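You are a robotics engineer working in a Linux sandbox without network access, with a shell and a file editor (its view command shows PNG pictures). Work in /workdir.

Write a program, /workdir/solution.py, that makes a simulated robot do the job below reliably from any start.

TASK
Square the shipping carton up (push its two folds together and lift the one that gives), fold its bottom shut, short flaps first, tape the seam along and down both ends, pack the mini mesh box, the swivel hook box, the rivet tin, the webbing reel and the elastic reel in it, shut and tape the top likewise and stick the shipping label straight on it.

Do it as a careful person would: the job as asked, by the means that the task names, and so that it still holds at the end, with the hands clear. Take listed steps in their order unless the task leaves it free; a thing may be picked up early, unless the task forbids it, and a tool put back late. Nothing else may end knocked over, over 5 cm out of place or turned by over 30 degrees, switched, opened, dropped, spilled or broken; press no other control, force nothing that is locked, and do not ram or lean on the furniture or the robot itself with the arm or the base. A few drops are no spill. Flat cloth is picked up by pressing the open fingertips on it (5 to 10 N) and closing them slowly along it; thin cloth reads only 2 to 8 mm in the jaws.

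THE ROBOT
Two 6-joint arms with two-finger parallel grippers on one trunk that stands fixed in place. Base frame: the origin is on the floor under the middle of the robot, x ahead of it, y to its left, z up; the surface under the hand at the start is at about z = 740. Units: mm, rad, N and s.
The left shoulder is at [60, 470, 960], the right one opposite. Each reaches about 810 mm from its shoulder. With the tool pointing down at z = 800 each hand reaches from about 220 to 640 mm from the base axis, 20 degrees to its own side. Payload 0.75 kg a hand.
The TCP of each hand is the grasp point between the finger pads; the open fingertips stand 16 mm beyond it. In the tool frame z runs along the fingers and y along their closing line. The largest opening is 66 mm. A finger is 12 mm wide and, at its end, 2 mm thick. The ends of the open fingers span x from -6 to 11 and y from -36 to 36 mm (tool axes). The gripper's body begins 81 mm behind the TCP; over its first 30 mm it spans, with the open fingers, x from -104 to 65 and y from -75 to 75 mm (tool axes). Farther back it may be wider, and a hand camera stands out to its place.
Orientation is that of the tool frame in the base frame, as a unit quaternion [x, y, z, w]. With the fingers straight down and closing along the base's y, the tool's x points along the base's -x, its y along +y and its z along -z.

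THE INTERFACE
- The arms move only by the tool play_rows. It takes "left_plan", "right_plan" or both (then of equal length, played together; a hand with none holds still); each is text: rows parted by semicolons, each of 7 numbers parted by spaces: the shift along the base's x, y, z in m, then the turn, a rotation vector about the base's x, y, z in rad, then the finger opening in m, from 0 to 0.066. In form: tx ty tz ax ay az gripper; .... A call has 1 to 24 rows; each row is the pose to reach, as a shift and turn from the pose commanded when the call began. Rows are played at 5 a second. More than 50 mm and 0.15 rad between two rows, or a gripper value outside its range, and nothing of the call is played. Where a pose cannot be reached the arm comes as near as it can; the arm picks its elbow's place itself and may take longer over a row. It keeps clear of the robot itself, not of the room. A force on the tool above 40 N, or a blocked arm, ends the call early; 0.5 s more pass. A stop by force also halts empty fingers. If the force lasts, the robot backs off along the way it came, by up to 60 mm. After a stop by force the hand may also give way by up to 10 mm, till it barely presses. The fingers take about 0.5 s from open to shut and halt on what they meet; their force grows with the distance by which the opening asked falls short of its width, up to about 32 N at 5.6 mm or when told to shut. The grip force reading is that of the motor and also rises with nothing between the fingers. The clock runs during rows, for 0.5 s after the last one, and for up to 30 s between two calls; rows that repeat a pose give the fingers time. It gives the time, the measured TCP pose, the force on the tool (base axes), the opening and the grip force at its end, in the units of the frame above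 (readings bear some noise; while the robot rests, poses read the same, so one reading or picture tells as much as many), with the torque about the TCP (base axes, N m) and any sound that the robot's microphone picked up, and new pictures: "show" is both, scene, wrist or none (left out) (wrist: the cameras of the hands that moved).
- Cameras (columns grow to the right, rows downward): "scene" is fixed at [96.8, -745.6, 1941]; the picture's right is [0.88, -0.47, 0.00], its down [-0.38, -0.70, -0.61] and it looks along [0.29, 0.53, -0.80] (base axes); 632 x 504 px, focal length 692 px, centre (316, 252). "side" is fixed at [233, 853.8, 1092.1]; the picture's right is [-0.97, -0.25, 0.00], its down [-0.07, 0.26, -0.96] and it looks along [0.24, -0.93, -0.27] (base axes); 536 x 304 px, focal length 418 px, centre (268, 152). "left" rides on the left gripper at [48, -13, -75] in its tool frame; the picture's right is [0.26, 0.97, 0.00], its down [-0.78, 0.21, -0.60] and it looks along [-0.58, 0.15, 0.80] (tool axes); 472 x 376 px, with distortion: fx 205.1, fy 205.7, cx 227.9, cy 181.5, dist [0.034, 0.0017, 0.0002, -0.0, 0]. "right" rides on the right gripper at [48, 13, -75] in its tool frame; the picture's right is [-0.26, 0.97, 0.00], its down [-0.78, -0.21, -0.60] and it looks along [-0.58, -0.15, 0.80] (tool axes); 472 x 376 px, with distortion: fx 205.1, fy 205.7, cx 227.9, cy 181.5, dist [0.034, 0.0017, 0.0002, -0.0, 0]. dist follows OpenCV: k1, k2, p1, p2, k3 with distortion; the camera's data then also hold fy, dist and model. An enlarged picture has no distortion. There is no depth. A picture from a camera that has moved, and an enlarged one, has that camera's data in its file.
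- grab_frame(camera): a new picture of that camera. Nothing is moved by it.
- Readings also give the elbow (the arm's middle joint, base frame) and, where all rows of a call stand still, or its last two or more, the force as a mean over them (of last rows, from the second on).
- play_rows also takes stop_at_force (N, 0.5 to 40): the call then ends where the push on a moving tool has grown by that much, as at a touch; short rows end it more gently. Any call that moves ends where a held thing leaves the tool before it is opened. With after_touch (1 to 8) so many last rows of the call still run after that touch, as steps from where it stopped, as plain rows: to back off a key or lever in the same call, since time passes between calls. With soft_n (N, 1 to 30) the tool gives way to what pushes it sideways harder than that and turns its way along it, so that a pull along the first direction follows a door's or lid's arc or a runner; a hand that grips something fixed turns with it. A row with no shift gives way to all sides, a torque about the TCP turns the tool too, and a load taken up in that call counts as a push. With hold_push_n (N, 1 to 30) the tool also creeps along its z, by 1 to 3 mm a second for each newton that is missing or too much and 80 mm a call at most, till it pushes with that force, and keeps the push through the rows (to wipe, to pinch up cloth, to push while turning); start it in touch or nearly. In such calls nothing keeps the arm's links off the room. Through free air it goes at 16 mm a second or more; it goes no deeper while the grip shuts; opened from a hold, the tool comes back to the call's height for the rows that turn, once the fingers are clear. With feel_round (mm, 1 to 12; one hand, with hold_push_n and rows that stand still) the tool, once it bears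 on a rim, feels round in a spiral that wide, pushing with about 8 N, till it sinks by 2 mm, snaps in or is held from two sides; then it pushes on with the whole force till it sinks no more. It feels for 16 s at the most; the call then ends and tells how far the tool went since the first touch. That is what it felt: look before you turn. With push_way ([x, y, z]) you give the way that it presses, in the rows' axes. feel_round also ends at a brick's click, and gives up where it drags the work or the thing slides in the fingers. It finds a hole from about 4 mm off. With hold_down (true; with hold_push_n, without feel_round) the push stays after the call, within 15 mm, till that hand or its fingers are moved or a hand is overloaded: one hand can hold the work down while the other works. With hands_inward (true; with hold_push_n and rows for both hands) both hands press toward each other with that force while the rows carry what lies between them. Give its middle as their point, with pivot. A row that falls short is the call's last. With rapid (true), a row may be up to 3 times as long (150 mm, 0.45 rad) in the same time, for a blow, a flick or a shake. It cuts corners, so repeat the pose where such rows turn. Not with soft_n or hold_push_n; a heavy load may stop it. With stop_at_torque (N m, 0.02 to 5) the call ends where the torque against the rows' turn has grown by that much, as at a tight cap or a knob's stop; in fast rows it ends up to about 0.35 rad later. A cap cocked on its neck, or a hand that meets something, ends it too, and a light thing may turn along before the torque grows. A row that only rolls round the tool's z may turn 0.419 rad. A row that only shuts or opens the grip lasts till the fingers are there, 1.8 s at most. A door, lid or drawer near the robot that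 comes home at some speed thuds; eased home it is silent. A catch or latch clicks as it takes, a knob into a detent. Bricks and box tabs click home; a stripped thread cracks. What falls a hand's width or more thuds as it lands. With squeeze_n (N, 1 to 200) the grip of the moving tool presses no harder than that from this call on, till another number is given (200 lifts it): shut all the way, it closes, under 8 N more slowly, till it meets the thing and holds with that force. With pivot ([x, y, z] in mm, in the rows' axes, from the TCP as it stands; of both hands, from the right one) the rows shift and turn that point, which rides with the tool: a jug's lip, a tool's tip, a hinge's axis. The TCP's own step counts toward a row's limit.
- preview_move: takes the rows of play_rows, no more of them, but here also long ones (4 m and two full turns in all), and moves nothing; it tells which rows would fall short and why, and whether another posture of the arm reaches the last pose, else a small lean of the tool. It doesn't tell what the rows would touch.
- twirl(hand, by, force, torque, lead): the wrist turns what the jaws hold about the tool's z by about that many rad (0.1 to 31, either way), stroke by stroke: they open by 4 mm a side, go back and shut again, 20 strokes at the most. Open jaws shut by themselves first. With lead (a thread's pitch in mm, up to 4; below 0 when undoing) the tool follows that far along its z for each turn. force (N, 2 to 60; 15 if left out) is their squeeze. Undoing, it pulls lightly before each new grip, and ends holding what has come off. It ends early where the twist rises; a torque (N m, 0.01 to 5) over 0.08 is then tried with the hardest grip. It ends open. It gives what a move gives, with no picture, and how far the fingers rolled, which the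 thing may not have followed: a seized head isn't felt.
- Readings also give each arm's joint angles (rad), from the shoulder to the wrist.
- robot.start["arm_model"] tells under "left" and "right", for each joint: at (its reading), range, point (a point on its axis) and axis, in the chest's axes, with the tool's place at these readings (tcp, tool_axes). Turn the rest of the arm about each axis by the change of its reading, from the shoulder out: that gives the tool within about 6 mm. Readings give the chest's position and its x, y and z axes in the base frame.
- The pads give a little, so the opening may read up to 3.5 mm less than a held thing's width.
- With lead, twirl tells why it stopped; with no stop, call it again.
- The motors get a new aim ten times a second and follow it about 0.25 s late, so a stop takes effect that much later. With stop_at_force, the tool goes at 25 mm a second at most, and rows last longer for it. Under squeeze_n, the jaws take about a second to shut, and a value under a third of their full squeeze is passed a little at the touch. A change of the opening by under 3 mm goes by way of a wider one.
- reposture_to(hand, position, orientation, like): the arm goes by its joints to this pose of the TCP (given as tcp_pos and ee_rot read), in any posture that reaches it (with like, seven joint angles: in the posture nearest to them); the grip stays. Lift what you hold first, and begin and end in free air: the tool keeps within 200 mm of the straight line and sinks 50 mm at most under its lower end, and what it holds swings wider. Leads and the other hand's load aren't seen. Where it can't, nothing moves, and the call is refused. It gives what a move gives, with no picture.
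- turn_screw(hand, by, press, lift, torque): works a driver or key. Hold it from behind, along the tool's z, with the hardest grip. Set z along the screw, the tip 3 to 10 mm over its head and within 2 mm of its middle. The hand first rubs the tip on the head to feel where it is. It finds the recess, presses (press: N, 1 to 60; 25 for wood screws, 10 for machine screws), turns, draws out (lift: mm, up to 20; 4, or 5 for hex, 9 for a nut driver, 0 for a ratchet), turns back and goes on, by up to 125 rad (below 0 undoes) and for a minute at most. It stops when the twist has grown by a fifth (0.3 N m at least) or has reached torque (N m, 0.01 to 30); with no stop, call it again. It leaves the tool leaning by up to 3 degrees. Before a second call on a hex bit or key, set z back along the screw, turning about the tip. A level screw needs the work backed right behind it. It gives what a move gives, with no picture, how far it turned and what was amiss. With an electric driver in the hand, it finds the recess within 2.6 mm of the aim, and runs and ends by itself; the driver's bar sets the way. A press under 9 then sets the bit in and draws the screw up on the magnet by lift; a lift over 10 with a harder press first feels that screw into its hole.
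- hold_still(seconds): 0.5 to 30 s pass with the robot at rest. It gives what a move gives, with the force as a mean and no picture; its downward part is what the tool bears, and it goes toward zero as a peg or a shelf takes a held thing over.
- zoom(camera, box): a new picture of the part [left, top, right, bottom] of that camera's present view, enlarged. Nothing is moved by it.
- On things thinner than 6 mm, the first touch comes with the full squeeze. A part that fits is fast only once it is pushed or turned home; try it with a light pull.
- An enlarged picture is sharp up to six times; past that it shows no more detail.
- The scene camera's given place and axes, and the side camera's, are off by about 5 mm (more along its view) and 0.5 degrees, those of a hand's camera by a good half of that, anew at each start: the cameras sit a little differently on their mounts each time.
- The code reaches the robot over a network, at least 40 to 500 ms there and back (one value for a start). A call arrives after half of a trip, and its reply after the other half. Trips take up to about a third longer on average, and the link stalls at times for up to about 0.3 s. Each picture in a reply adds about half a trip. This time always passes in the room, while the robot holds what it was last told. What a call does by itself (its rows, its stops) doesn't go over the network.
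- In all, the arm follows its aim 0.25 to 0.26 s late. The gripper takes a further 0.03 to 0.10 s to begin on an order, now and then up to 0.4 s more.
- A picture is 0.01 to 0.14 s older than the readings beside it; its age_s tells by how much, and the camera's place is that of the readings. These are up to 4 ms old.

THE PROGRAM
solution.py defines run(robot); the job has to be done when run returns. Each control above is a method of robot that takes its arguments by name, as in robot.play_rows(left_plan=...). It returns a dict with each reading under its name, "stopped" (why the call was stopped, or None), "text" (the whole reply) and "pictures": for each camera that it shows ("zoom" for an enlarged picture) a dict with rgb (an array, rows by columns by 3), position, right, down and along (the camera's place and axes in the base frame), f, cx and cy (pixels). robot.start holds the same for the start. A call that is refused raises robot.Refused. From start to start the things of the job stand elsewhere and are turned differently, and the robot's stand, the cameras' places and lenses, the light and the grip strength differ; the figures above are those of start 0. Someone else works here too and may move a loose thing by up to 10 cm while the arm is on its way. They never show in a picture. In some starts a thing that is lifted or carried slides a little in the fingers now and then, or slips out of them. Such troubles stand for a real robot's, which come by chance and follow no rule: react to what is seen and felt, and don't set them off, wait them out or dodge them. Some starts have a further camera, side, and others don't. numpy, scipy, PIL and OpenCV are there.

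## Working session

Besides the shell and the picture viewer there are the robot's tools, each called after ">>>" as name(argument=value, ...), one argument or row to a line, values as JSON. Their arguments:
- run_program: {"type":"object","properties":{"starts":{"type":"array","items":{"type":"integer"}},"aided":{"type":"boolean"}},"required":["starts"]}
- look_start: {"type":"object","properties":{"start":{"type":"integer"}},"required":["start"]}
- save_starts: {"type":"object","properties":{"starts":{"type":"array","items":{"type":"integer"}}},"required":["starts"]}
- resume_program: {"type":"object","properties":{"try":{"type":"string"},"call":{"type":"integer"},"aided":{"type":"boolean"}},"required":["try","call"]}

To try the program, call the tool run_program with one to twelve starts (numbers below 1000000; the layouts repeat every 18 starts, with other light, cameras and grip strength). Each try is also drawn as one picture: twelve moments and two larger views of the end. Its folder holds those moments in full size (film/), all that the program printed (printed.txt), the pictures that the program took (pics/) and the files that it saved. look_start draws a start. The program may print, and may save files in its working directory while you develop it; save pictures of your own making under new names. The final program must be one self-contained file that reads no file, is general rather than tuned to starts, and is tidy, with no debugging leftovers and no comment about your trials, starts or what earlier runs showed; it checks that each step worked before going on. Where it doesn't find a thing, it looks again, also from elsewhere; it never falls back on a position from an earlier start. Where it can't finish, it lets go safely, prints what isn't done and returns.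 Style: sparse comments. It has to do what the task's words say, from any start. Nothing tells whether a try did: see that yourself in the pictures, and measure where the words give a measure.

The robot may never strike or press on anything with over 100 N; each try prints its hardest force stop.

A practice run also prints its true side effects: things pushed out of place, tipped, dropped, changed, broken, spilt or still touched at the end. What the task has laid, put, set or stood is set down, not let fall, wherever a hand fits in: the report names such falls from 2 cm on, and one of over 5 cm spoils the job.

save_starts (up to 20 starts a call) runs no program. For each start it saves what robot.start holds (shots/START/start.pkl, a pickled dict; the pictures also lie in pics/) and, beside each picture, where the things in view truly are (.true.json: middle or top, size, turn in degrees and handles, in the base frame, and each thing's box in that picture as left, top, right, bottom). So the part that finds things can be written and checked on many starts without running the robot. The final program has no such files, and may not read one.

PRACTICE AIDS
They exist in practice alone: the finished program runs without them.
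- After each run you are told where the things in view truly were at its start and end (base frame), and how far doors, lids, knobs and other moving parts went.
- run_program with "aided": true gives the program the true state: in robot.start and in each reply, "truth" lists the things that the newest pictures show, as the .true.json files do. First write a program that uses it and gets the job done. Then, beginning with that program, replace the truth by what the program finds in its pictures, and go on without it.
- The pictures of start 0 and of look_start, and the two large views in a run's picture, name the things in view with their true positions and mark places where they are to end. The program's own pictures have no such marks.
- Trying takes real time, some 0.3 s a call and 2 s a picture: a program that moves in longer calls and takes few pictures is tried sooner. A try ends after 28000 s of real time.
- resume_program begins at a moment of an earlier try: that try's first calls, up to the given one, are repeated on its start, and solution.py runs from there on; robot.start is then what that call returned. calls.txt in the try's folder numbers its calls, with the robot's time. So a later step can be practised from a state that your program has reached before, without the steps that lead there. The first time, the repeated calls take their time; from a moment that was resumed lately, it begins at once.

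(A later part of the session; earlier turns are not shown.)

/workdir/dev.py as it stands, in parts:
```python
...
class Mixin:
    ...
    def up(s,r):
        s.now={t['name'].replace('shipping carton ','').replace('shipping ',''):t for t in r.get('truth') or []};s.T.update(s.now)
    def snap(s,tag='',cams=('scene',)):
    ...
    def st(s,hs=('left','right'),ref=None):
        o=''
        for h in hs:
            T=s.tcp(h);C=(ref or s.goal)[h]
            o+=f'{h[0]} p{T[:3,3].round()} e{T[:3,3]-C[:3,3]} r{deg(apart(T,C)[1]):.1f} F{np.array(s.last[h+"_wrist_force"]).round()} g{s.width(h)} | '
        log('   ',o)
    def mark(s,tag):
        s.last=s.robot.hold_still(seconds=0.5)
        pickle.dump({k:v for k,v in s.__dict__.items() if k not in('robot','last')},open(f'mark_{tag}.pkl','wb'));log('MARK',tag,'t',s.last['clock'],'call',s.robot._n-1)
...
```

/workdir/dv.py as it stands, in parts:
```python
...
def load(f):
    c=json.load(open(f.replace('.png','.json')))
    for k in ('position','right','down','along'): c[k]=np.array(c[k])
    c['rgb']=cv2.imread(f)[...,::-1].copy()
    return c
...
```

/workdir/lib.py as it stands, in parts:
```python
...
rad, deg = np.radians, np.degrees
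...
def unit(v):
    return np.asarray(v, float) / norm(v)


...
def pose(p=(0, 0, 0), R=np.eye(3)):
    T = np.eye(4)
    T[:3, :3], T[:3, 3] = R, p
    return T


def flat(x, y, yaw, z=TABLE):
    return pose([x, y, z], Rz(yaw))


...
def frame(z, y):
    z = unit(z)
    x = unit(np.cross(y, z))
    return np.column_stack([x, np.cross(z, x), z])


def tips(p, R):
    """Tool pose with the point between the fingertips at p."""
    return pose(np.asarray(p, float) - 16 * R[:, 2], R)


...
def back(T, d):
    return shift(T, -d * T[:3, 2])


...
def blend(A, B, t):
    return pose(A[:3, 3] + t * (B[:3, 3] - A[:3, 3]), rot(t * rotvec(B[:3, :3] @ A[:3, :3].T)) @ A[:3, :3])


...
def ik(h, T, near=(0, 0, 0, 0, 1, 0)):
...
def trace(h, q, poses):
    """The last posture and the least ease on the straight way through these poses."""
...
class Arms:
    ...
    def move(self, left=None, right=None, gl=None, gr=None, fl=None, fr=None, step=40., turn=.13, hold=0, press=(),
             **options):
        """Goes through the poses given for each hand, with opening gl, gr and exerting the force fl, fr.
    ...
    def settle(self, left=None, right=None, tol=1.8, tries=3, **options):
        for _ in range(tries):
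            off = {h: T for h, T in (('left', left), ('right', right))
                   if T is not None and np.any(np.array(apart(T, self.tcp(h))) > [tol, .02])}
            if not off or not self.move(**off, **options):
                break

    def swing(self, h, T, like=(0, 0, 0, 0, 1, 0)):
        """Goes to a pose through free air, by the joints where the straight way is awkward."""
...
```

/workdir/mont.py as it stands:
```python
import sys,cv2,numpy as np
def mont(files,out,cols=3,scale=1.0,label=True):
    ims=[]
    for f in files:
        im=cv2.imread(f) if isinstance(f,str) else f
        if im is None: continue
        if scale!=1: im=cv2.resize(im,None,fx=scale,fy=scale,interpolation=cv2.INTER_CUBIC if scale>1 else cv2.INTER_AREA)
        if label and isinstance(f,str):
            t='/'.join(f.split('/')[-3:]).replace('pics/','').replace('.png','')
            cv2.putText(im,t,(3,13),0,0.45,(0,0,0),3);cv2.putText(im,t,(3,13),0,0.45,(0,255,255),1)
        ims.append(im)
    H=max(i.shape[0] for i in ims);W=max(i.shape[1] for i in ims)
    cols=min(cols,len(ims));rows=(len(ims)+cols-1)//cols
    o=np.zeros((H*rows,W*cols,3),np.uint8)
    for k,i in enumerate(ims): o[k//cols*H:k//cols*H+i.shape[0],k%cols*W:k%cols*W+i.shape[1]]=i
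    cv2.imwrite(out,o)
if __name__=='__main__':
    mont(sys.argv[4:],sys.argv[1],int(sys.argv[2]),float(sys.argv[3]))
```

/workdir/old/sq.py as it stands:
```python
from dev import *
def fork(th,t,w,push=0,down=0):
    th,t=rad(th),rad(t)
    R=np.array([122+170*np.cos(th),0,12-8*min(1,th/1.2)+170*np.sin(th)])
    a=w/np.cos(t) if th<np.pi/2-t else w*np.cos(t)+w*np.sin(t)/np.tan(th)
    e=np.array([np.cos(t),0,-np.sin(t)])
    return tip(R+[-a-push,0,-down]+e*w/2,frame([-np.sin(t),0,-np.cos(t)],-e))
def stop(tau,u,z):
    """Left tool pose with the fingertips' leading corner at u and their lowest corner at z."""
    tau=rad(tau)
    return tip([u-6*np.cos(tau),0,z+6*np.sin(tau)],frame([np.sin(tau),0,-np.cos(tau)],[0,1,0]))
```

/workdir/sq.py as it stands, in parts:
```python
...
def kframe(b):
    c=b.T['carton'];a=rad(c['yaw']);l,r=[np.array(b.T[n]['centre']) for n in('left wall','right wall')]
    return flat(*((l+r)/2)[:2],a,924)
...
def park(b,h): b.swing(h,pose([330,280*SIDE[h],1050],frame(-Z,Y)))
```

```bash
cd /workdir; cat src/a_geom.py; echo ------; cat src/b_motion.py; echo -----; cat solution.py | head -80; cat build.py; cat pr.sh last.sh
```

```text
"""Squares a flat carton, tapes its bottom, packs it, tapes its top and labels it."""
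import cv2
import numpy as np
from scipy.optimize import least_squares
from scipy.spatial.transform import Rotation

TABLE = 740.
X, Y, Z = np.eye(3)
rad, deg = np.radians, np.degrees
norm, inv = np.linalg.norm, np.linalg.inv


class Failed(Exception):
    pass


# ---------------------------------------------------------------- geometry

def unit(v):
    return np.asarray(v, float) / norm(v)


def rot(v):
    return Rotation.from_rotvec(v).as_matrix()


def rotvec(R):
    return Rotation.from_matrix(R[:3, :3]).as_rotvec()


def Ry(a):
    c, s = np.cos(a), np.sin(a)
    return np.array([[c, 0, s], [0, 1, 0], [-s, 0, c]])


def Rz(a):
    c, s = np.cos(a), np.sin(a)
    return np.array([[c, -s, 0], [s, c, 0], [0, 0, 1]])


def wrap(a, period=2 * np.pi):
    return (a + period / 2) % period - period / 2


def pose(p=(0, 0, 0), R=np.eye(3)):
    T = np.eye(4)
    T[:3, :3], T[:3, 3] = R, p
    return T


def flat(x, y, yaw, z=TABLE):
    return pose([x, y, z], Rz(yaw))


def heading(T):
    return np.arctan2(T[1, 0], T[0, 0])


def apply(T, P):
    return np.asarray(P, float) @ T[:3, :3].T + T[:3, 3]


def frame(z, y):
    z = unit(z)
    x = unit(np.cross(y, z))
    return np.column_stack([x, np.cross(z, x), z])


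def tips(p, R):
    """Tool pose with the point between the fingertips at p."""
    return pose(np.asarray(p, float) - 16 * R[:, 2], R)


def shift(T, d):
    return pose(T[:3, 3] + d, T[:3, :3])


def up(T, z):
    return shift(T, Z * z)


def back(T, d):
    return shift(T, -d * T[:3, 2])


def apart(A, B):
    return norm(B[:3, 3] - A[:3, 3]), norm(rotvec(B[:3, :3] @ A[:3, :3].T))


def blend(A, B, t):
    return pose(A[:3, 3] + t * (B[:3, 3] - A[:3, 3]), rot(t * rotvec(B[:3, :3] @ A[:3, :3].T)) @ A[:3, :3])


# ---------------------------------------------------------------- kinematics

SIDE = {'left': 1, 'right': -1}
LIMITS = np.array([[-3.05, 3.05], [-1.815, 1.22], [0.035, 3.107], [-3.05, 3.05], [-1.83, 2.2], [-3.05, 3.05]])
UPPER, FORE, HAND, CRANK = 305.9, 300., 200., 0.1974


def shoulder(h):
    return np.array([60, 470 * SIDE[h], 960.])


def links(h, q):
    """Elbow, wrist and tool pose at the joint angles q."""
    s = -SIDE[h]
    A = Rz(s * q[0])
    elbow = shoulder(h) + A @ Ry(q[1] + CRANK)[:, 2] * UPPER
    B = A @ Ry(q[1] + q[2])
    wrist = elbow + B[:, 2] * FORE
    R = B @ Rz(s * q[3]) @ Ry(q[4]) @ Rz(s * q[5])
    return elbow, wrist, pose(wrist + R[:, 2] * HAND, R)


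def fk(h, q):
    return links(h, q)[2]


def ik(h, T, near=(0, 0, 0, 0, 1, 0)):
    s = -SIDE[h]
    d = T[:3, 3] - T[:3, 2] * HAND - shoulder(h)
    n = norm(d)
    if not 60 < n < UPPER + FORE - 1:
        return None
    turn, lean = np.arctan2(d[1], d[0]), np.arctan2(np.hypot(d[0], d[1]), d[2])
    a = lean - np.arccos((UPPER ** 2 + n * n - FORE ** 2) / (2 * UPPER * n))
    f = lean + np.arccos((FORE ** 2 + n * n - UPPER ** 2) / (2 * FORE * n))
    M = (Rz(turn) @ Ry(f)).T @ T[:3, :3]
    both = [np.array([s * turn, a - CRANK, f - a + CRANK, s * np.arctan2(k * M[1, 2], k * M[0, 2]),
                      k * np.arccos(np.clip(M[2, 2], -1, 1)), s * np.arctan2(k * M[2, 1], -k * M[2, 0])]) for k in (1, -1)]
    return min(both, key=lambda q: np.abs(q - near)[3:5].sum())


def ease(h, q):
    """How far a posture is from the joint limits, full stretch and a straight wrist (rad)."""
    if q is None:
        return -1.
    return min((q - LIMITS[:, 0]).min(), (LIMITS[:, 1] - q).min(), q[2] - CRANK - .2, abs(q[4]) - .15)


def trace(h, q, poses):
    """The last posture and the least ease on the straight way through these poses."""
    worst, last = 9., fk(h, q)
    for T in poses:
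        d, a = apart(last, T)
        n = int(max(d / 30, a / .12)) + 1
        for i in range(n):
            nxt = ik(h, blend(last, T, (i + 1) / n), q)
            if nxt is None or np.abs(nxt - q).max() > 1:
                return q, -1.
            q, worst = nxt, min(worst, ease(h, nxt))
        last = T
    return q, worst


def jacobian(h, q):
    """Shift (mm) and turn of the TCP for each joint's turn."""
    T = fk(h, q)
    moved = [fk(h, q + 1e-5 * e) for e in np.eye(6)]
    return np.array([np.r_[M[:3, 3] - T[:3, 3], rotvec(M @ inv(T))] for M in moved]).T / 1e-5
------


# ---------------------------------------------------------------- motion

def friction(h, q):
    """How far each joint trails its command (rad)."""
    reach = norm((links(h, q)[1] - shoulder(h))[:2])
    return np.array([2.2, 1 + .029 * reach, 7, 3.5, 3.2, 2.4]) / 1000


def give(h, q, force):
    """How far each joint yields while the fingertips exert this force (rad)."""
    if not np.any(force):
        return np.zeros(6)
    wrench = np.r_[force, np.cross(fk(h, q)[:3, 2] * 16, force)]
    return jacobian(h, q).T @ wrench / np.array([70, 250, 220, 55, 60, 10]) / 1000


class Arms:
    """Moves the hands by absolute poses and makes up for the joints' friction."""

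    def __init__(self, robot):
        self.robot, self.last = robot, robot.start
        self.grip = {h: min(66., self.width(h)) for h in SIDE}
        self.rest()

    def rest(self):
        self.cmd = {h: self.tcp(h) for h in SIDE}
        self.goal = dict(self.cmd)
        self.drag = {h: np.zeros(6) for h in SIDE}
        self.force = {h: np.zeros(3) for h in SIDE}

    def tcp(self, h):
        return pose(self.last[h + '_tcp_pos'], Rotation.from_quat(self.last[h + '_ee_rot']).as_matrix())

    def q(self, h):
        return np.delete(self.last[h + '_joint angles'], 2)

    def width(self, h):
        return self.last[h + '_grip_width']

    def lag(self, h):
        return self.tcp(h)[:3, 3] - self.goal[h][:3, 3]

    def play(self, rows, grips, **options):
        fine, last = [], self.cmd
        for row in rows:
            n = 1 + int(max(max(d / 48, a / .145) for d, a in (apart(last[h], T) for h, T in row.items())))
            fine += [{h: blend(last[h], T, (i + 1) / n) for h, T in row.items()} for i in range(n)]
            last = row
        for part in np.array_split(fine, (len(fine) + 23) // 24):
            plans = {h + '_plan': ';'.join(' '.join('%.5f' % v for v in np.r_[
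                (row[h][:3, 3] - self.cmd[h][:3, 3]) / 1000, rotvec(row[h] @ inv(self.cmd[h])), grips[h] / 1000])
                for row in part) for h in grips}
            self.last = self.robot.play_rows(**plans, **options)
            self.grip.update(grips)
            if self.last['stopped']:
                self.rest()
                return False
            self.cmd = {**self.cmd, **part[-1]}
        return True

    def move(self, left=None, right=None, gl=None, gr=None, fl=None, fr=None, step=40., turn=.13, hold=0, press=(),
             **options):
        """Goes through the poses given for each hand, with opening gl, gr and exerting the force fl, fr.
        The hands named in press are meant to end short of their poses."""
        paths, grips, forces = {}, {}, {}
        for h, T, g, f in (('left', left, gl, fl), ('right', right, gr, fr)):
            if T is not None or g is not None or f is not None:
                paths[h] = T if isinstance(T, list) else [self.goal[h] if T is None else T]
                grips[h] = self.grip[h] if g is None else g
                forces[h] = f if isinstance(f, list) else [self.force[h] if f is None else f * np.ones(3)]
        before = {h: self.q(h) for h in paths}
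        last = {h: (self.goal[h], self.force[h]) for h in paths}
        q = {h: ik(h, self.goal[h], before[h]) for h in paths}
        q = {h: before[h] if q[h] is None else q[h] for h in paths}
        drag, rows = dict(self.drag), []
        for k in range(max(map(len, [*paths.values(), *forces.values()]))):
            nxt = {h: (paths[h][min(k, len(paths[h]) - 1)], forces[h][min(k, len(forces[h]) - 1)]) for h in paths}
            n = 1 + int(max(max(*np.divide(apart(last[h][0], nxt[h][0]), [step, turn]), norm(nxt[h][1] - last[h][1]) / 3)
                            for h in paths) - 1e-3)
            for t in np.arange(1, n + 1) / n:
                row = {}
                for h in paths:
                    new = ik(h, blend(last[h][0], nxt[h][0], t), q[h])
                    if new is None or np.abs(new - q[h]).max() > 2 or (new < LIMITS[:, 0]).any() or (new > LIMITS[:, 1]).any():
                        raise Failed('the %s hand cannot reach %s' % (h, nxt[h][0][:3, 3].round()))
                    drag[h] = np.clip(drag[h] + (new - q[h]) / .002, -1, 1)
                    load = give(h, new, last[h][1] + t * (nxt[h][1] - last[h][1]))
                    q[h], row[h] = new, fk(h, new + drag[h] * friction(h, new) + load)
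                rows.append(row)
            last = nxt
        if not self.play(rows + rows[-1:] * hold, grips, **options):
            return False
        self.drag = drag
        for h in paths:
            self.goal[h], self.force[h] = last[h]
            if h not in press and not self.force[h].any():
                self.anchor(h, before[h])
        return True

    def anchor(self, h, before):
        """Takes the commanded pose anew from the readings, as relative moves drift."""
        q = self.q(h)
        band, aim = friction(h, q), ik(h, self.cmd[h], q)
        drag = self.drag[h] if aim is None else np.clip((aim - q) / band, -1, 1)
        slid = (np.abs(self.drag[h]) == 1) & (np.abs(q - before) > .004)
        self.drag[h] = np.where(slid, self.drag[h], drag)
        self.cmd[h], self.goal[h] = fk(h, q + self.drag[h] * band), self.tcp(h)

    def settle(self, left=None, right=None, tol=1.8, tries=3, **options):
        for _ in range(tries):
            off = {h: T for h, T in (('left', left), ('right', right))
                   if T is not None and np.any(np.array(apart(T, self.tcp(h))) > [tol, .02])}
            if not off or not self.move(**off, **options):
                break

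    def swing(self, h, T, like=(0, 0, 0, 0, 1, 0)):
        """Goes to a pose through free air, by the joints where the straight way is awkward."""
        q = ik(h, T, like)
        if q is None:
            raise Failed('the %s hand cannot reach %s' % (h, T[:3, 3].round()))
        end, least = trace(h, self.q(h), [T])
        if least > .02 and np.abs(end - q).max() < .1:
            return self.move(**{h: T})
        before = self.q(h)
        self.last = self.robot.reposture_to(hand=h, position=list(T[:3, 3]), like=list(np.insert(q, 2, 0)),
                                            orientation=list(Rotation.from_matrix(T[:3, :3]).as_quat()))
        if self.last['stopped']:
            self.rest()
            return False
        self.cmd[h], self.drag[h] = T, np.sign(q - before)
        self.anchor(h, before)
        return True
-----
import sys
sys.path.insert(0,'/workdir')
from sq import *
@guard
def run(robot):
    b=Dev(robot)
    b.move(right=pose([560,-390,860],frame([.6,0,-1],-Y)@Rz(np.pi)@Rz(np.pi)) if 0 else pose([600,-400,850],frame([0,0,-1],Y)));b.zoomat('right',[560,-430,769],60)
    park(b,'right');b.snap()
    for h in both:
        short(b,kframe(b),h);park(b,h);b.snap()
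    for v in (1,-1):
        long(b,kframe(b),'left',v);park(b,'left');b.snap()
    b.zoomat('scene',kframe(b)[:3,3],200)
    b.mark('sh')
import glob,sys
src=''.join(open(f).read() for f in sorted(glob.glob('/workdir/src/*.py')))
open('/workdir/lib.py','w').write(src)
if len(sys.argv)>1: open('/workdir/solution.py','w').write(src)
#!/bin/bash
cd /workdir; d=$(ls -d runs/* | tail -1); echo $d; cat $d/log.txt | cut -c1-${W:-260} | tail -${N:-60}
#!/bin/bash
# usage: last.sh glob n cols scale
cd /workdir; d=${D:-$(ls -d runs/* | tail -1)}; python3 mont.py v/a.png ${3:-3} ${4:-1} $(ls $d/pics/*.png | grep -v 000_ | grep -E "${1:-.}" | tail -${2:-9})
```

View /workdir/start0/pics/000_scene.png

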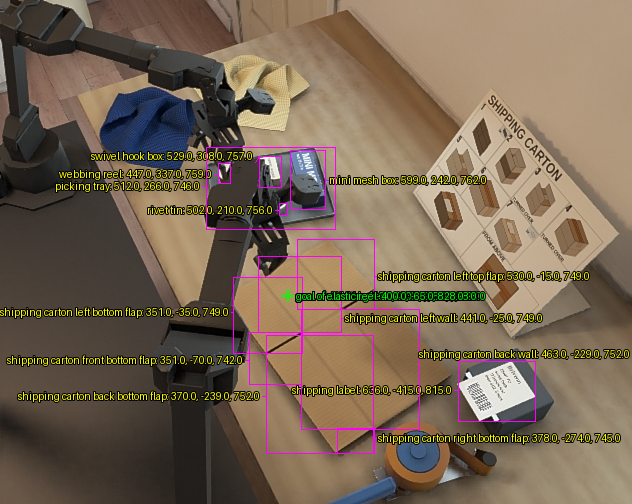

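```bash
cd /workdir; ls runs/040*/ runs/040*/pics; cat runs/040*/log.txt; python3 -c "
import json
for t in json.load(open('shots/13/pics/000_scene.true.json')) if __import__('os').path.exists('shots/13/pics/000_scene.true.json') else []: print(t)
"; ls shots/13 shots/13/pics
```

```text
runs/040_start13/:
calls.txt
film
film.png
log.txt
pics
printed.txt
solution.py

runs/040_start13/pics:
071_right.json
071_right.png
072_zoom.json
072_zoom.png
075_scene.json
075_scene.png
079_scene.json
079_scene.png
081_scene.json
081_scene.png
085_scene.json
085_scene.png
087_scene.json
087_scene.png
091_scene.json
091_scene.png
093_scene.json
093_scene.png
097_scene.json
097_scene.png
099_scene.json
099_scene.png
resumed
[] t=81.8 carton[332  -1 876]y-89.0t90 LW=92 RW=92 
[left] t=87.4 BW=89 carton[327 -45 876]y-88.0t90 LBF=2 LW=91 RW=91 
    l p[417.  93. 919.] e[-0.8  1.  -1.8] r0.1 F[-7.  6. -1.] g0.0 | 
[left] t=89.2 BW=90 carton[327 -59 876]y-87.0t90 LBF=2 LW=90 
[rel] t=97.2 BW=90 carton[327 -60 876]y-87.0t90 LW=90 RW=90 
[] t=100.5 carton[327 -60 876]y-87.0t90 LW=90 RW=90 
[right] t=106.5 BW=96 carton[323 -10 876]y-89.0t90 RBF=2 RW=84 
    r p[ 417. -147.  923.] e[-1.5 -3.1  2.3] r0.1 F[-6. -6.  0.] g0.0 | 
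[right] t=108.3 BW=96 carton[324   5 876]y-87.0t90 RBF=2 RW=84 
[rel] t=116.3 BW=96 carton[324   6 876]y-87.0t90 LW=84 RW=84 
[] t=119.6 carton[324   6 876]y-87.0t90 LW=84 RW=84 
Traceback (most recent call last):
  File "/workdir/dev.py", line 47, in run
    try: f(robot)
         ~^^^^^^^
  File "solution.py", line 12, in run
    long(b,kframe(b),'left',v);park(b,'left');b.snap()
    ~~~~^^^^^^^^^^^^^^^^^^^^^^
  File "/workdir/sq.py", line 86, in long
    b.swing(h,up(rows[0],50));b.move(**{h:rows,'g'+h[0]:0},step=15,press=both);b.st([h]);b.snap(h)
    ~~~~~~~^^^^^^^^^^^^^^^^^^
  File "/workdir/lib.py", line 283, in swing
    raise Failed('the %s hand cannot reach %s' % (h, T[:3, 3].round()))
lib.Failed: the left hand cannot reach [ 518.   57. 1066.]

time_s
things
shots/13:
pics
start.pkl

shots/13/pics:
000_left.json
000_left.png
000_left.true.json
000_right.json
000_right.png
000_right.true.json
000_scene.json
000_scene.png
000_scene.true.json
000_side.json
000_side.png
000_side.true.json
```

```bash
cd /workdir; python3 mont.py v/a.png 2 1 runs/040*/pics/072_zoom.png runs/040*/pics/099_scene.png; python3 -c "
import json
for t in json.load(open('shots/13/pics/000_scene.true.json'))['things']: print(t)
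"; ls v pics | head -60
```

```text
{'name': 'shipping carton', 'centre': [465.0, 38.0, 742.0], 'size': [240.0, 101.0, 4.0], 'yaw': -100.0, 'tilt': 0, 'foot_top_z': [740.0, 743.0]}
{'name': 'mini mesh box', 'centre': [406.0, 343.0, 762.0], 'size': [150.0, 52.0, 36.0], 'yaw': 97.0, 'tilt': 0, 'foot_top_z': [744.0, 780.0], 'box': [319, 141, 356, 186]}
{'name': 'shipping carton inside', 'top': [421.0, 46.0, 828.0], 'size': [228.0, 158.0], 'yaw': -100.0}
{'name': 'swivel hook box', 'centre': [496.0, 309.0, 757.0], 'size': [75.0, 48.0, 26.0], 'yaw': 97.0, 'tilt': 0, 'foot_top_z': [744.0, 770.0], 'box': [349, 168, 375, 196]}
{'name': 'rivet tin', 'centre': [484.0, 410.0, 756.0], 'size': [52.0, 52.0, 24.0], 'yaw': 97.0, 'tilt': 0, 'foot_top_z': [744.0, 768.0], 'box': [364, 151, 383, 169]}
{'name': 'webbing reel', 'centre': [583.0, 314.0, 759.0], 'size': [56.0, 56.0, 30.0], 'yaw': 97.0, 'tilt': 0, 'foot_top_z': [744.0, 774.0], 'box': [382, 178, 404, 201]}
{'name': 'elastic reel', 'centre': [571.0, 413.0, 765.0], 'size': [52.0, 52.0, 42.0], 'yaw': 97.0, 'tilt': 0, 'foot_top_z': [744.0, 786.0], 'box': [393, 154, 414, 178]}
{'name': 'shipping label', 'centre': [672.0, -316.0, 815.0], 'size': [76.0, 114.0, 0.0], 'yaw': -122.0, 'tilt': 0, 'foot_top_z': [814.0, 816.0], 'box': [266, 363, 338, 442]}
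{'name': 'picking tray', 'centre': [496.0, 354.0, 746.0], 'size': [220.0, 270.0, 12.0], 'yaw': 97.0, 'tilt': 0, 'foot_top_z': [740.0, 752.0], 'box': [309, 142, 425, 213]}
{'name': 'shipping carton back bottom flap', 'centre': [342.0, -112.0, 752.0], 'handles': [[301.0, -144.0, 752.0]], 'moves': 'turns', 'axis': [-0.18, -0.98, 0.0], 'pivot': [385.0, -120.0, 752.0], 'now': 0.0, 'shut_open': [90.0, 0.0], 'box': [168, 230, 270, 311]}
{'name': 'shipping carton front bottom flap', 'centre': [373.0, 55.0, 742.0], 'handles': [[345.0, 100.0, 742.0]], 'moves': 'turns', 'axis': [0.18, 0.98, 0.0], 'pivot': [415.0, 47.0, 742.0], 'now': 0.0, 'shut_open': [90.0, 0.0], 'box': [247, 231, 271, 246]}
{'name': 'shipping carton back wall', 'centre': [435.0, -129.0, 752.0], 'moves': 'turns', 'axis': [-0.98, 0.18, 0.0], 'pivot': [413.0, -247.0, 750.0], 'now': 178.0, 'shut_open': [90.0, 0.0], 'box': [192, 246, 304, 340]}
{'name': 'shipping carton left bottom flap', 'centre': [383.0, 89.0, 749.0], 'handles': [[344.0, 68.0, 750.0]], 'moves': 'turns', 'axis': [-0.18, -0.98, 0.03], 'pivot': [425.0, 81.0, 749.0], 'now': 0.0, 'shut_open': [90.0, 0.0], 'box': [247, 196, 317, 246]}
{'name': 'shipping carton left wall', 'centre': [471.0, 73.0, 749.0], 'moves': 'turns', 'axis': [-0.98, 0.18, 0.0], 'pivot': [456.0, -11.0, 750.0], 'now': 2.0, 'shut_open': [90.0, 0.0], 'box': [273, 210, 348, 266]}
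{'name': 'shipping carton left top flap', 'centre': [560.0, 57.0, 749.0], 'handles': [[594.0, 51.0, 749.0]], 'moves': 'turns', 'axis': [0.18, 0.98, -0.03], 'pivot': [517.0, 65.0, 749.0], 'now': 0.0, 'shut_open': [90.0, 0.0], 'box': [304, 227, 376, 284]}
{'name': 'shipping carton back top flap', 'centre': [527.0, -146.0, 752.0], 'handles': [[561.0, -152.0, 752.0]], 'moves': 'turns', 'axis': [0.18, 0.98, 0.0], 'pivot': [484.0, -138.0, 752.0], 'now': 0.0, 'shut_open': [90.0, 0.0], 'box': [228, 267, 333, 363]}
pics:

v:
a.png
b.png
```

View /workdir/v/a.png

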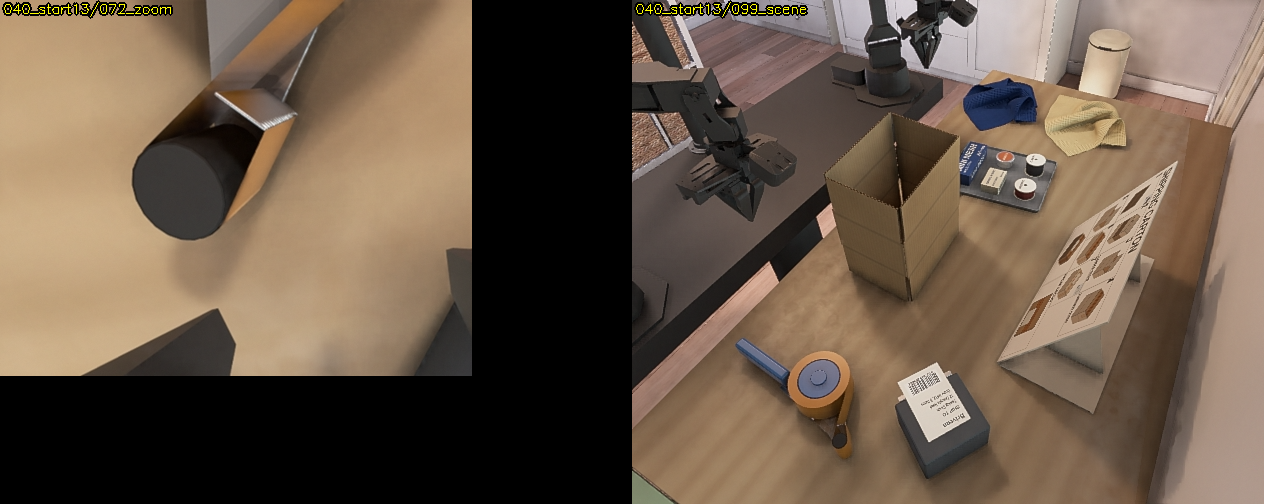

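```bash
cd /workdir; ls runs/ ; ls runs/003*/pics runs/004*/pics 2>/dev/null | head -40
```

```text
002_start9
003_start0
004_start12
005_start12
006_start12
007_start2
008_start2
009_start2
010_start12
011_start12
012_start2
013_start9
014_start9
015_start9
016_start9
017_start9
018_start9
019_start13
020_start13
021_start13
021_start2
022_start13
023_start13
023_start2
024_start13
024_start2
025_start13
026_start13
026_start2
027_start13
028_start13
029_start13
030_start13
031_start13
032_start13
033_start13
034_start13
035_start13
036_start13
037_start13
038_start13
039_start13
040_start13
runs/003_start0/pics:
000_left.json
000_left.png
000_right.json
000_right.png
000_scene.json
000_scene.png
000_side.json
000_side.png
001_zoom.json
001_zoom.png
002_zoom.json
002_zoom.png
003_zoom.json
003_zoom.png
004_zoom.json
004_zoom.png
005_zoom.json
005_zoom.png
006_zoom.json
006_zoom.png
007_zoom.json
007_zoom.png
008_zoom.json
008_zoom.png

runs/004_start12/pics:
000_left.json
000_left.png
000_right.json
000_right.png
000_scene.json
000_scene.png
000_side.json
000_side.png
001_left.json
001_left.png
001_right.json
001_right.png
001_scene.json
```

```bash
cd /workdir; python3 mont.py v/a.png 3 0.8 runs/003*/pics/00[1-6]_zoom.png
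```

```text
(no output)
```

View /workdir/v/a.png

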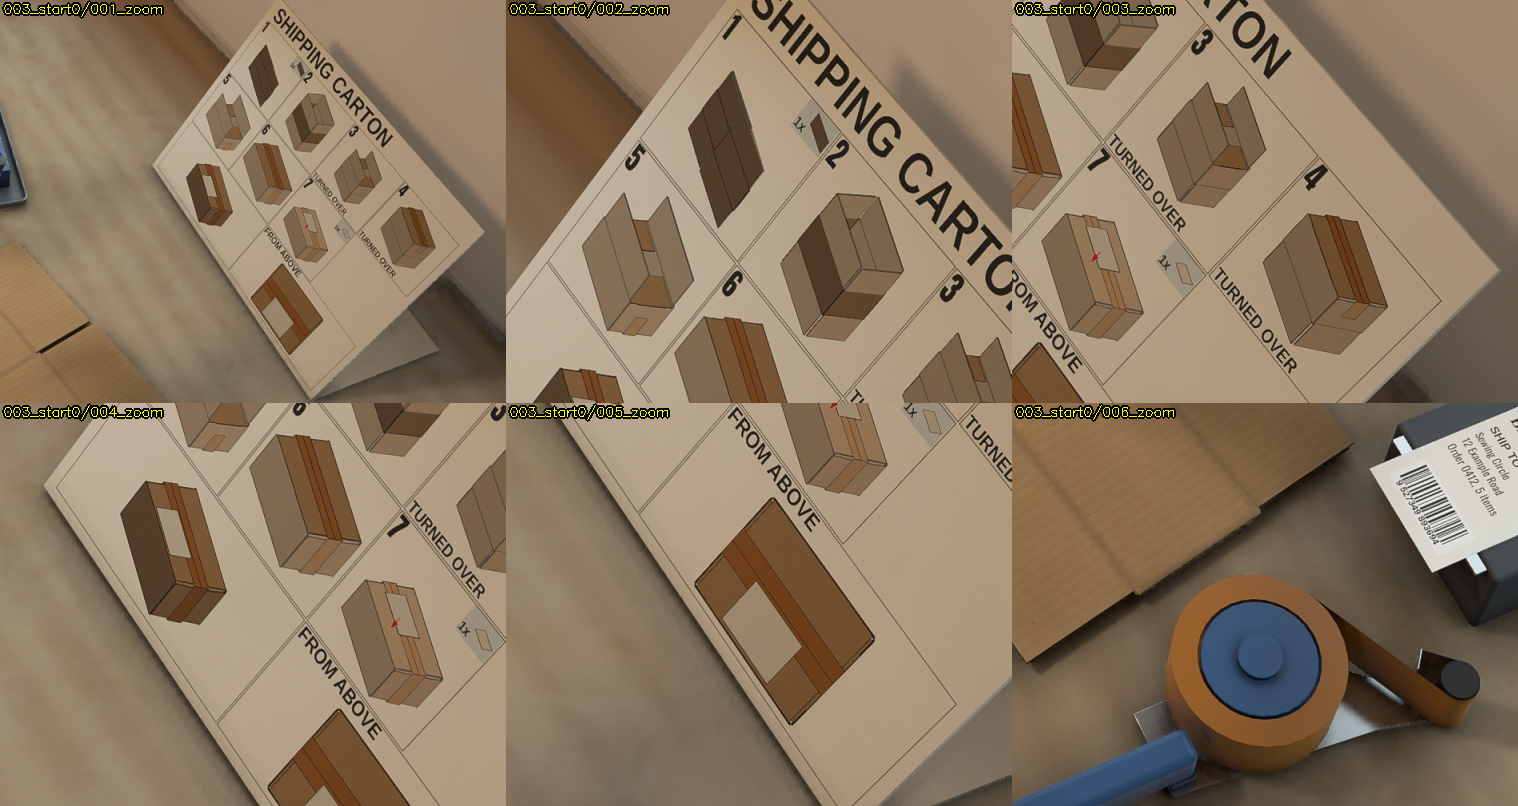

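```bash
cd /workdir; cat old/dev.py | grep -n -A14 "def gunpose\|def grasp\|def gunH" | head -60; cat > t.py <<'E'
from lib import *
np.set_printoptions(precision=2,suppress=True,linewidth=200)
def gunpose(K,s,z,tilt):
    # K: x = travel, origin at top centre
    t=rad(tilt);x=np.array([-np.sin(t),0,-np.cos(t)]);y=np.array([-np.cos(t),0,np.sin(t)])
    return K@pose([s,0,z],np.column_stack([x,y,np.cross(x,y)]))
def H(al,gx,flip):
    a=rad(al);return pose([gx,33.5,0],frame([np.sin(a),0,-np.cos(a)],[0,flip,0]))
for top in (924,845):
  for al in (10,30,50):
    for flip in (1,-1):
      print('top',top,'al',al,'flip',flip)
      for c in ((400,-20),(380,-60)):
        o=[]
        for az in (180,165,150,135,120,105):
            K=flat(*c,rad(az),top)
            P=[gunpose(K,*p)@H(al,-200,flip) for p in ((-150,-50,0),(-132,20,0),(0,12,20),(120,12,50),(132,-55,50),(150,-55,10))]
            best=-1
            for near in ((0,0,0,0,1,0),(0,0,0,0,-1,0),(0,0,0,2,1,0),(0,0,0,-2,1,0)):
                q=ik('right',P[0],near)
                if q is None: continue
                best=max(best,trace('right',q,P)[1])
            o.append(best)
        print('  ',c,np.array(o))
E
python3 t.py
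```

```text
68:def gunH(b,H,tag=''):
69-    b.snap(tag,['scene']);G=gun_truth(b.T['blue tape gun'],(b.tcp('right')@np.linalg.inv(H))[:3,:3]);Hn=np.linalg.inv(G)@b.tcp('right')
70-    log('   roller',G[:3,3],'gx',G[:3,0].round(2).tolist(),'gz',G[:3,2].round(2).tolist(),'H',Hn[:3,3],'alpha %.0f'%np.degrees(np.arctan2(Hn[0,2],-Hn[2,2])),'pry %.0f'%np.degrees(Hn[1,2]),[n for n in b.now if 'tape' in n and 'gun' not in n]);b.st(['right'])
71-    return Hn
72:def gunpose(p,psi,lean):
73-    return pose(p,Rz(np.radians(psi))@rot([0,np.radians(lean),0])@np.column_stack([[0,0,-1],[1,0,0],[0,-1,0]]))
74:def grasp(x,z,al,s=1):
75-    al=np.radians(al);return pose([x,33.5,z],frame([np.sin(al),0,-np.cos(al)],[0,s,0]))
76-_play=Bot.play
77-def _p(s,rows,**kw):
78-    before={h:(s.cmd[h],s.q(h)) for h in rows}
79-    ok=_play(s,rows,**kw)
80-    with open('track.pkl','ab') as f:
81-        for h in rows: pickle.dump(dict(h=h,ok=ok,c0=before[h][0],q0=before[h][1],rows=[T for T,g in rows[h]],q=s.q(h),F=s.last[h+'_wrist_force'],M=s.last[h+'_moment'],g=s.last[h+'_grip_width']),f)
82-    return ok
83-Dev.play=_p
84-def _go(s,h,T,like=None):
85-    kw={} if like is None else dict(like=[float(x) for x in np.insert(like,2,0)])
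86-    s.last=s.r.reposture_to(hand=h,position=list(T[:3,3]),orientation=list(Rot.from_matrix(T[:3,:3]).as_quat()),**kw);s.cmd[h]=T
87-    if s.last['stopped']: log('GO STOP',s.last['stopped'])
88-Dev.go=_go
top 924 al 10 flip 1
   (400, -20) [-1 -1 -1 -1 -1 -1]
   (380, -60) [-0.08 -1.   -1.   -1.    0.01 -1.  ]
top 924 al 10 flip -1
   (400, -20) [-1.    0.12 -0.02 -0.04 -1.   -1.  ]
   (380, -60) [ 0.27  0.14  0.01 -0.02  0.01 -1.  ]
top 924 al 30 flip 1
   (400, -20) [-1 -1 -1 -1 -1 -1]
   (380, -60) [-1 -1 -1 -1 -1 -1]
top 924 al 30 flip -1
   (400, -20) [-1.    0.05  0.27  0.22 -1.   -1.  ]
   (380, -60) [-1.    0.04  0.25  0.24 -1.   -1.  ]
top 924 al 50 flip 1
   (400, -20) [-1 -1 -1 -1 -1 -1]
   (380, -60) [-1 -1 -1 -1 -1 -1]
top 924 al 50 flip -1
   (400, -20) [-1.   -1.    0.17 -1.   -1.   -1.  ]
   (380, -60) [-1.   -1.    0.54 -1.   -1.   -1.  ]
top 845 al 10 flip 1
   (400, -20) [-0.02 -1.   -1.   -1.   -0.05 -1.  ]
   (380, -60) [-0.09 -1.   -1.   -1.   -0.03 -1.  ]
top 845 al 10 flip -1
   (400, -20) [ 0.22  0.36  0.23  0.21 -0.05 -1.  ]
   (380, -60) [ 0.4   0.4   0.28  0.25  0.23 -1.  ]
top 845 al 30 flip 1
   (400, -20) [-1 -1 -1 -1 -1 -1]
   (380, -60) [-1 -1 -1 -1 -1 -1]
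top 845 al 30 flip -1
   (400, -20) [-1.   -1.    0.04  0.08 -1.   -1.  ]
   (380, -60) [ 0.01 -1.   -0.    0.04 -1.   -1.  ]
top 845 al 50 flip 1
   (400, -20) [-1 -1 -1 -1 -1 -1]
   (380, -60) [-1 -1 -1 -1 -1 -1]
top 845 al 50 flip -1
   (400, -20) [-1.   -0.03  0.47 -1.   -1.   -1.  ]
   (380, -60) [-1.    0.33  0.49  0.08 -1.   -1.  ]
```

```bash
cd /workdir
cat > fl.py <<'E'
from sq import *
def touch(p,n,d,y):
    R=frame(d,y);n=unit(n)
    return tips(np.asarray(p,float)+n*(6*abs(R[:,0]@n)+2*abs(R[:,1]@n)),R)
def lean(t,az): return np.array([np.sin(rad(t))*np.cos(rad(az)),np.sin(rad(t))*np.sin(rad(az)),-np.cos(rad(t))])
def orbit(b,K,K1):
    def at(K,out,z,t):
        K=up(K,z-24)
        return dict(left=K@touch([-120-out,0,0],-X,lean(60,0),-Y),right=K@touch([120+out,0,0],X,lean(60,180-30*t),Y))
    for h,T in at(K,40,60,0).items(): b.swing(h,T)
    b.move(**at(K,25,0,0),gl=52,gr=0);b.move(**at(K,0,0,0),step=10,press=both);b.move(fl=4*K[:3,0],fr=-4*K[:3,0])
    Ks=[(blend(K,K1,t),t) for t in (0,.25,.5,.75,1)]
    rows=[at(k,0,10,t) for k,t in Ks]+[at(K1,0,0,1)]
    F=[4*k[:3,0] for k,t in Ks]
    b.move(left=[r['left'] for r in rows],right=[r['right'] for r in rows],fl=F,fr=[-f for f in F],step=20);b.st()
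    b.move(fl=0,fr=0,press=both);b.move(**at(K1,25,0,1),step=12);b.snap('orbit')
def shortpath(K,h,end=130):
    s=SIDE[h];rows=[]
    for a,r in ((-18,72),(0,72),(20,68),(45,58),(70,48),(90,40),(110,34),(end,31)):
        A=rad(a);n=np.array([-s*np.cos(A),0,np.sin(A)]);p=np.array([-s*118+s*r*np.sin(A),0,r*np.cos(A)])+2*n
        k=0 if h=='left' else np.interp(a,[0,90],[55,15])
        rows.append(K@touch(p,n,lean(35,90-90*s-k),-s*Y))
    return rows
def longpath(K,h):
    s=SIDE[h];rows=[]
    for a,r in ((-18,66),(0,66),(20,64),(45,62),(70,60),(90,58)):
        A=rad(a);n=np.array([0,s*np.cos(A),np.sin(A)]);p=np.array([-s*45,s*(83-r*np.sin(A)),4+r*np.cos(A)])+2*n
        rows.append(K@(touch(p-Y*27,n,lean(40,0),-Y) if h=='left' else touch(p,n,lean(40,100),X)))
    return rows
if __name__=='__main__':
    K=flat(380,-45,rad(-35),924)
    for f in (shortpath,longpath):
      for h in both:
        P=f(K,h)
        for near in ((0,0,0,0,1,0),(0,0,0,0,-1,0)):
            q=ik(h,P[0],near);print(f.__name__,h,q if q is None else (q,trace(h,q,P)))
E
python3 fl.py
```

```text
shortpath left (array([ 1.3,  0.1,  1.8, -0.5,  0.9, -2.2]), (array([ 1.2,  0.3,  1.7, -0.6,  0.7, -2.2]), np.float64(0.5002236134850863)))
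shortpath left (array([ 1.3,  0.1,  1.8, -0.5,  0.9, -2.2]), (array([ 1.2,  0.3,  1.7, -0.6,  0.7, -2.2]), np.float64(0.5002236134850863)))
shortpath right (array([0.5, 0.5, 1.2, 0.6, 1.2, 1. ]), (array([0.5, 0.8, 1. , 0.6, 1.5, 1.1]), np.float64(0.4470874034805511)))
shortpath right (array([ 0.5,  0.5,  1.2, -2.6, -1.2, -2.1]), (array([ 0.5,  0.8,  1. , -2.5, -1.5, -2. ]), np.float64(0.2711787345771748)))
longpath left (array([ 1. ,  0.2,  1.7, -0.4,  0.7, -2.5]), (array([ 1.2,  0.4,  1.6, -0.6,  0.7, -2.2]), np.float64(0.5008233542963569)))
longpath left (array([ 1. ,  0.2,  1.7, -0.4,  0.7, -2.5]), (array([ 1.2,  0.4,  1.6, -0.6,  0.7, -2.2]), np.float64(0.5008233542963569)))
longpath right (array([ 0.7, -0.1,  2.1,  0.5,  0.6,  2.5]), (array([0.7, 0.2, 1.9, 0.6, 0.5, 2.4]), np.float64(0.33510143184707697)))
longpath right (array([ 0.7, -0.1,  2.1,  0.5,  0.6,  2.5]), (array([0.7, 0.2, 1.9, 0.6, 0.5, 2.4]), np.float64(0.33510143184707697)))
```

```bash
cd /workdir; cat > solution.py <<'E'
import sys
sys.path.insert(0,'/workdir')
from fl import *
@guard
def run(robot):
    b=Dev(robot)
    park(b,'right');b.snap()
    orbit(b,kframe(b),flat(380,-45,rad(-35),924))
    K=kframe(b);log(K[:3,3])
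    P={h:shortpath(K,h) for h in both}
    b.move(**{h:P[h][0] for h in both},gl=0,gr=0);b.settle(**{h:P[h][0] for h in both});b.snap('s0')
    b.move(**{h:P[h][:4] for h in both},step=12,press=both);b.st();b.snap('s45')
    b.move(**{h:P[h][4:] for h in both},step=12,press=both);b.st();b.snap('s130')
    robot.hold_still(seconds=6);b.snap('held')
    b.move(**{h:[P[h][-3],back(P[h][-3],130)] for h in both},step=20);b.snap('rel')
    K=kframe(b);log(K[:3,3])
    P={h:longpath(K,h) for h in both}
    for h in both: b.swing(h,up(P[h][0],50))
    b.move(**{h:P[h][0] for h in both},gl=54);b.settle(**{h:P[h][0] for h in both});b.snap('l0')
    b.move(left=P['left'][:3],right=P['right'][:4],step=12,press=both);b.st();b.snap('l45')
    b.move(left=P['left'][2:],right=P['right'][4:],step=12,press=both);b.st();b.snap('l90')
    b.move(fl=-6*Z);b.move(right=back(b.goal['right'],100));b.snap('hold');b.st()
    b.mark('cl')
E
tail -3 runs/038*/calls.txt
```

```text
53 75.2 s play_rows
54 75.3 s grab_frame
55 76.4 s hold_still
```

>>> resume_program(
  try="runs/038_start13",
  call=55,
  aided=true,
)

```text
start 13: the program ran to its end; ended at 88 s after 7 calls; force stops 0; side effects: order carton right is still touched; order carton left is still touched; picture: runs/041_start13/film.png
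truly, at the start (base frame, mm): shipping carton middle [465.0, 38.0, 742.0], turned -100.0 degrees; mini mesh box middle [406.0, 343.0, 762.0], turned 97.0 degrees; shipping carton inside top [421.0, 46.0, 828.0], turned -100.0 degrees; swivel hook box middle [496.0, 309.0, 757.0], turned 97.0 degrees; rivet tin middle [484.0, 410.0, 756.0], turned 97.0 degrees; webbing reel middle [583.0, 314.0, 759.0], turned 97.0 degrees; elastic reel middle [571.0, 413.0, 765.0], turned 97.0 degrees; shipping label middle [672.0, -316.0, 815.0], turned -122.0 degrees; picking tray middle [496.0, 354.0, 746.0], turned 97.0 degrees; shipping carton back bottom flap middle [342.0, -112.0, 752.0], turned to 0.0 degrees (shut 90.0, open 0.0); shipping carton front bottom flap middle [373.0, 55.0, 742.0], turned to 0.0 degrees (shut 90.0, open 0.0); shipping carton back wall middle [435.0, -129.0, 752.0], turned to 178.0 degrees (shut 90.0, open 0.0); shipping carton left bottom flap middle [383.0, 89.0, 749.0], turned to 0.0 degrees (shut 90.0, open 0.0); shipping carton left wall middle [471.0, 73.0, 749.0], turned to 2.0 degrees (shut 90.0, open 0.0); shipping carton left top flap middle [560.0, 57.0, 749.0], turned to 0.0 degrees (shut 90.0, open 0.0); shipping carton back top flap middle [527.0, -146.0, 752.0], turned to 0.0 degrees (shut 90.0, open 0.0)
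truly, at the end (base frame, mm): shipping carton middle [338.0, 1.0, 877.0], turned -89.0 degrees; mini mesh box middle [406.0, 343.0, 762.0], turned 97.0 degrees; shipping carton inside top [424.0, 2.0, 921.0], turned -89.0 degrees; swivel hook box middle [496.0, 309.0, 757.0], turned 97.0 degrees; rivet tin middle [484.0, 410.0, 756.0], turned 97.0 degrees; webbing reel middle [583.0, 314.0, 759.0], turned 97.0 degrees; elastic reel middle [571.0, 413.0, 765.0], turned 97.0 degrees; shipping label middle [672.0, -316.0, 815.0], turned -122.0 degrees; shipping carton right wall middle [426.0, -115.0, 877.0], turned to 93.5 degrees (shut 90.0, open 0.0); shipping carton left wall middle [423.0, 129.0, 876.0], turned to 93.5 degrees (shut 90.0, open 0.0); shipping carton left bottom flap middle [423.0, 129.0, 966.0], turned to 0.0 degrees (shut 90.0, open 0.0); shipping carton right bottom flap middle [425.0, -115.0, 967.0], turned to -0.0 degrees (shut 90.0, open 0.0); shipping carton right top flap middle [425.0, -115.0, 787.0], turned to -0.1 degrees (shut 90.0, open 0.0); shipping carton left top flap middle [423.0, 129.0, 787.0], turned to 0.0 degrees (shut 90.0, open 0.0); shipping carton back wall middle [511.0, 13.0, 877.0], turned to 86.5 degrees (shut 90.0, open 0.0); shipping carton front bottom flap middle [338.0, 1.0, 970.0], turned to 0.1 degrees (shut 90.0, open 0.0)
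truly, parts that move: shipping carton back bottom flap turns from 90 (shut) to 0 (open) degrees: 0 at the start, 0 to 0 on the way, 0 at the end; shipping carton front bottom flap turns from 90 (shut) to 0 (open) degrees: 0 at the start, 0 to 0.1 on the way, 0.1 at the end; shipping carton back wall turns from 90 (shut) to 0 (open) degrees: 178 at the start, 86.5 to 178 on the way, 86.5 at the end; shipping carton left bottom flap turns from 90 (shut) to 0 (open) degrees: 0 at the start, 0 to 0 on the way, 0 at the end; shipping carton left wall turns from 90 (shut) to 0 (open) degrees: 2 at the start, 2 to 93.5 on the way, 93.5 at the end; shipping carton left top flap turns from 90 (shut) to 0 (open) degrees: 0 at the start, 0 to 0 on the way, 0 at the end; shipping carton back top flap turns from 90 (shut) to 0 (open) degrees: 0 at the start, 0 to 0 on the way, 0 at the end; shipping carton right bottom flap turns from 90 (shut) to 0 (open) degrees: -0 at the start, -0 to -0 on the way, -0 at the end
```

```bash
cd /workdir; ./pr.sh; ./last.sh scene 12 4 0.6
```

```text
runs/041_start13
resumed
[] t=77.3 carton[332  -1 876]y-89.0t90 LW=92 RW=92 
Traceback (most recent call last):
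  File "/workdir/dev.py", line 47, in run
    try: f(robot)
         ~^^^^^^^
  File "solution.py", line 8, in run
    orbit(b,kframe(b),flat(380,-45,rad(-35),924))
    ~~~~~^^^^^^^^^^^^^^^^^^^^^^^^^^^^^^^^^^^^^^^^
  File "/workdir/fl.py", line 15, in orbit
    b.move(left=[r['left'] for r in rows],right=[r['right'] for r in rows],fl=F,fr=[-f for f in F],step=20);b.st()
    ~~~~~~^^^^^^^^^^^^^^^^^^^^^^^^^^^^^^^^^^^^^^^^^^^^^^^^^^^^^^^^^^^^^^^^^^^^^^^^^^^^^^^^^^^^^^^^^^^^^^^^^
  File "/workdir/lib.py", line 248, in move
    raise Failed('the %s hand cannot reach %s' % (h, nxt[h][0][:3, 3].round()))
lib.Failed: the left hand cannot reach [299.  69. 918.]
```

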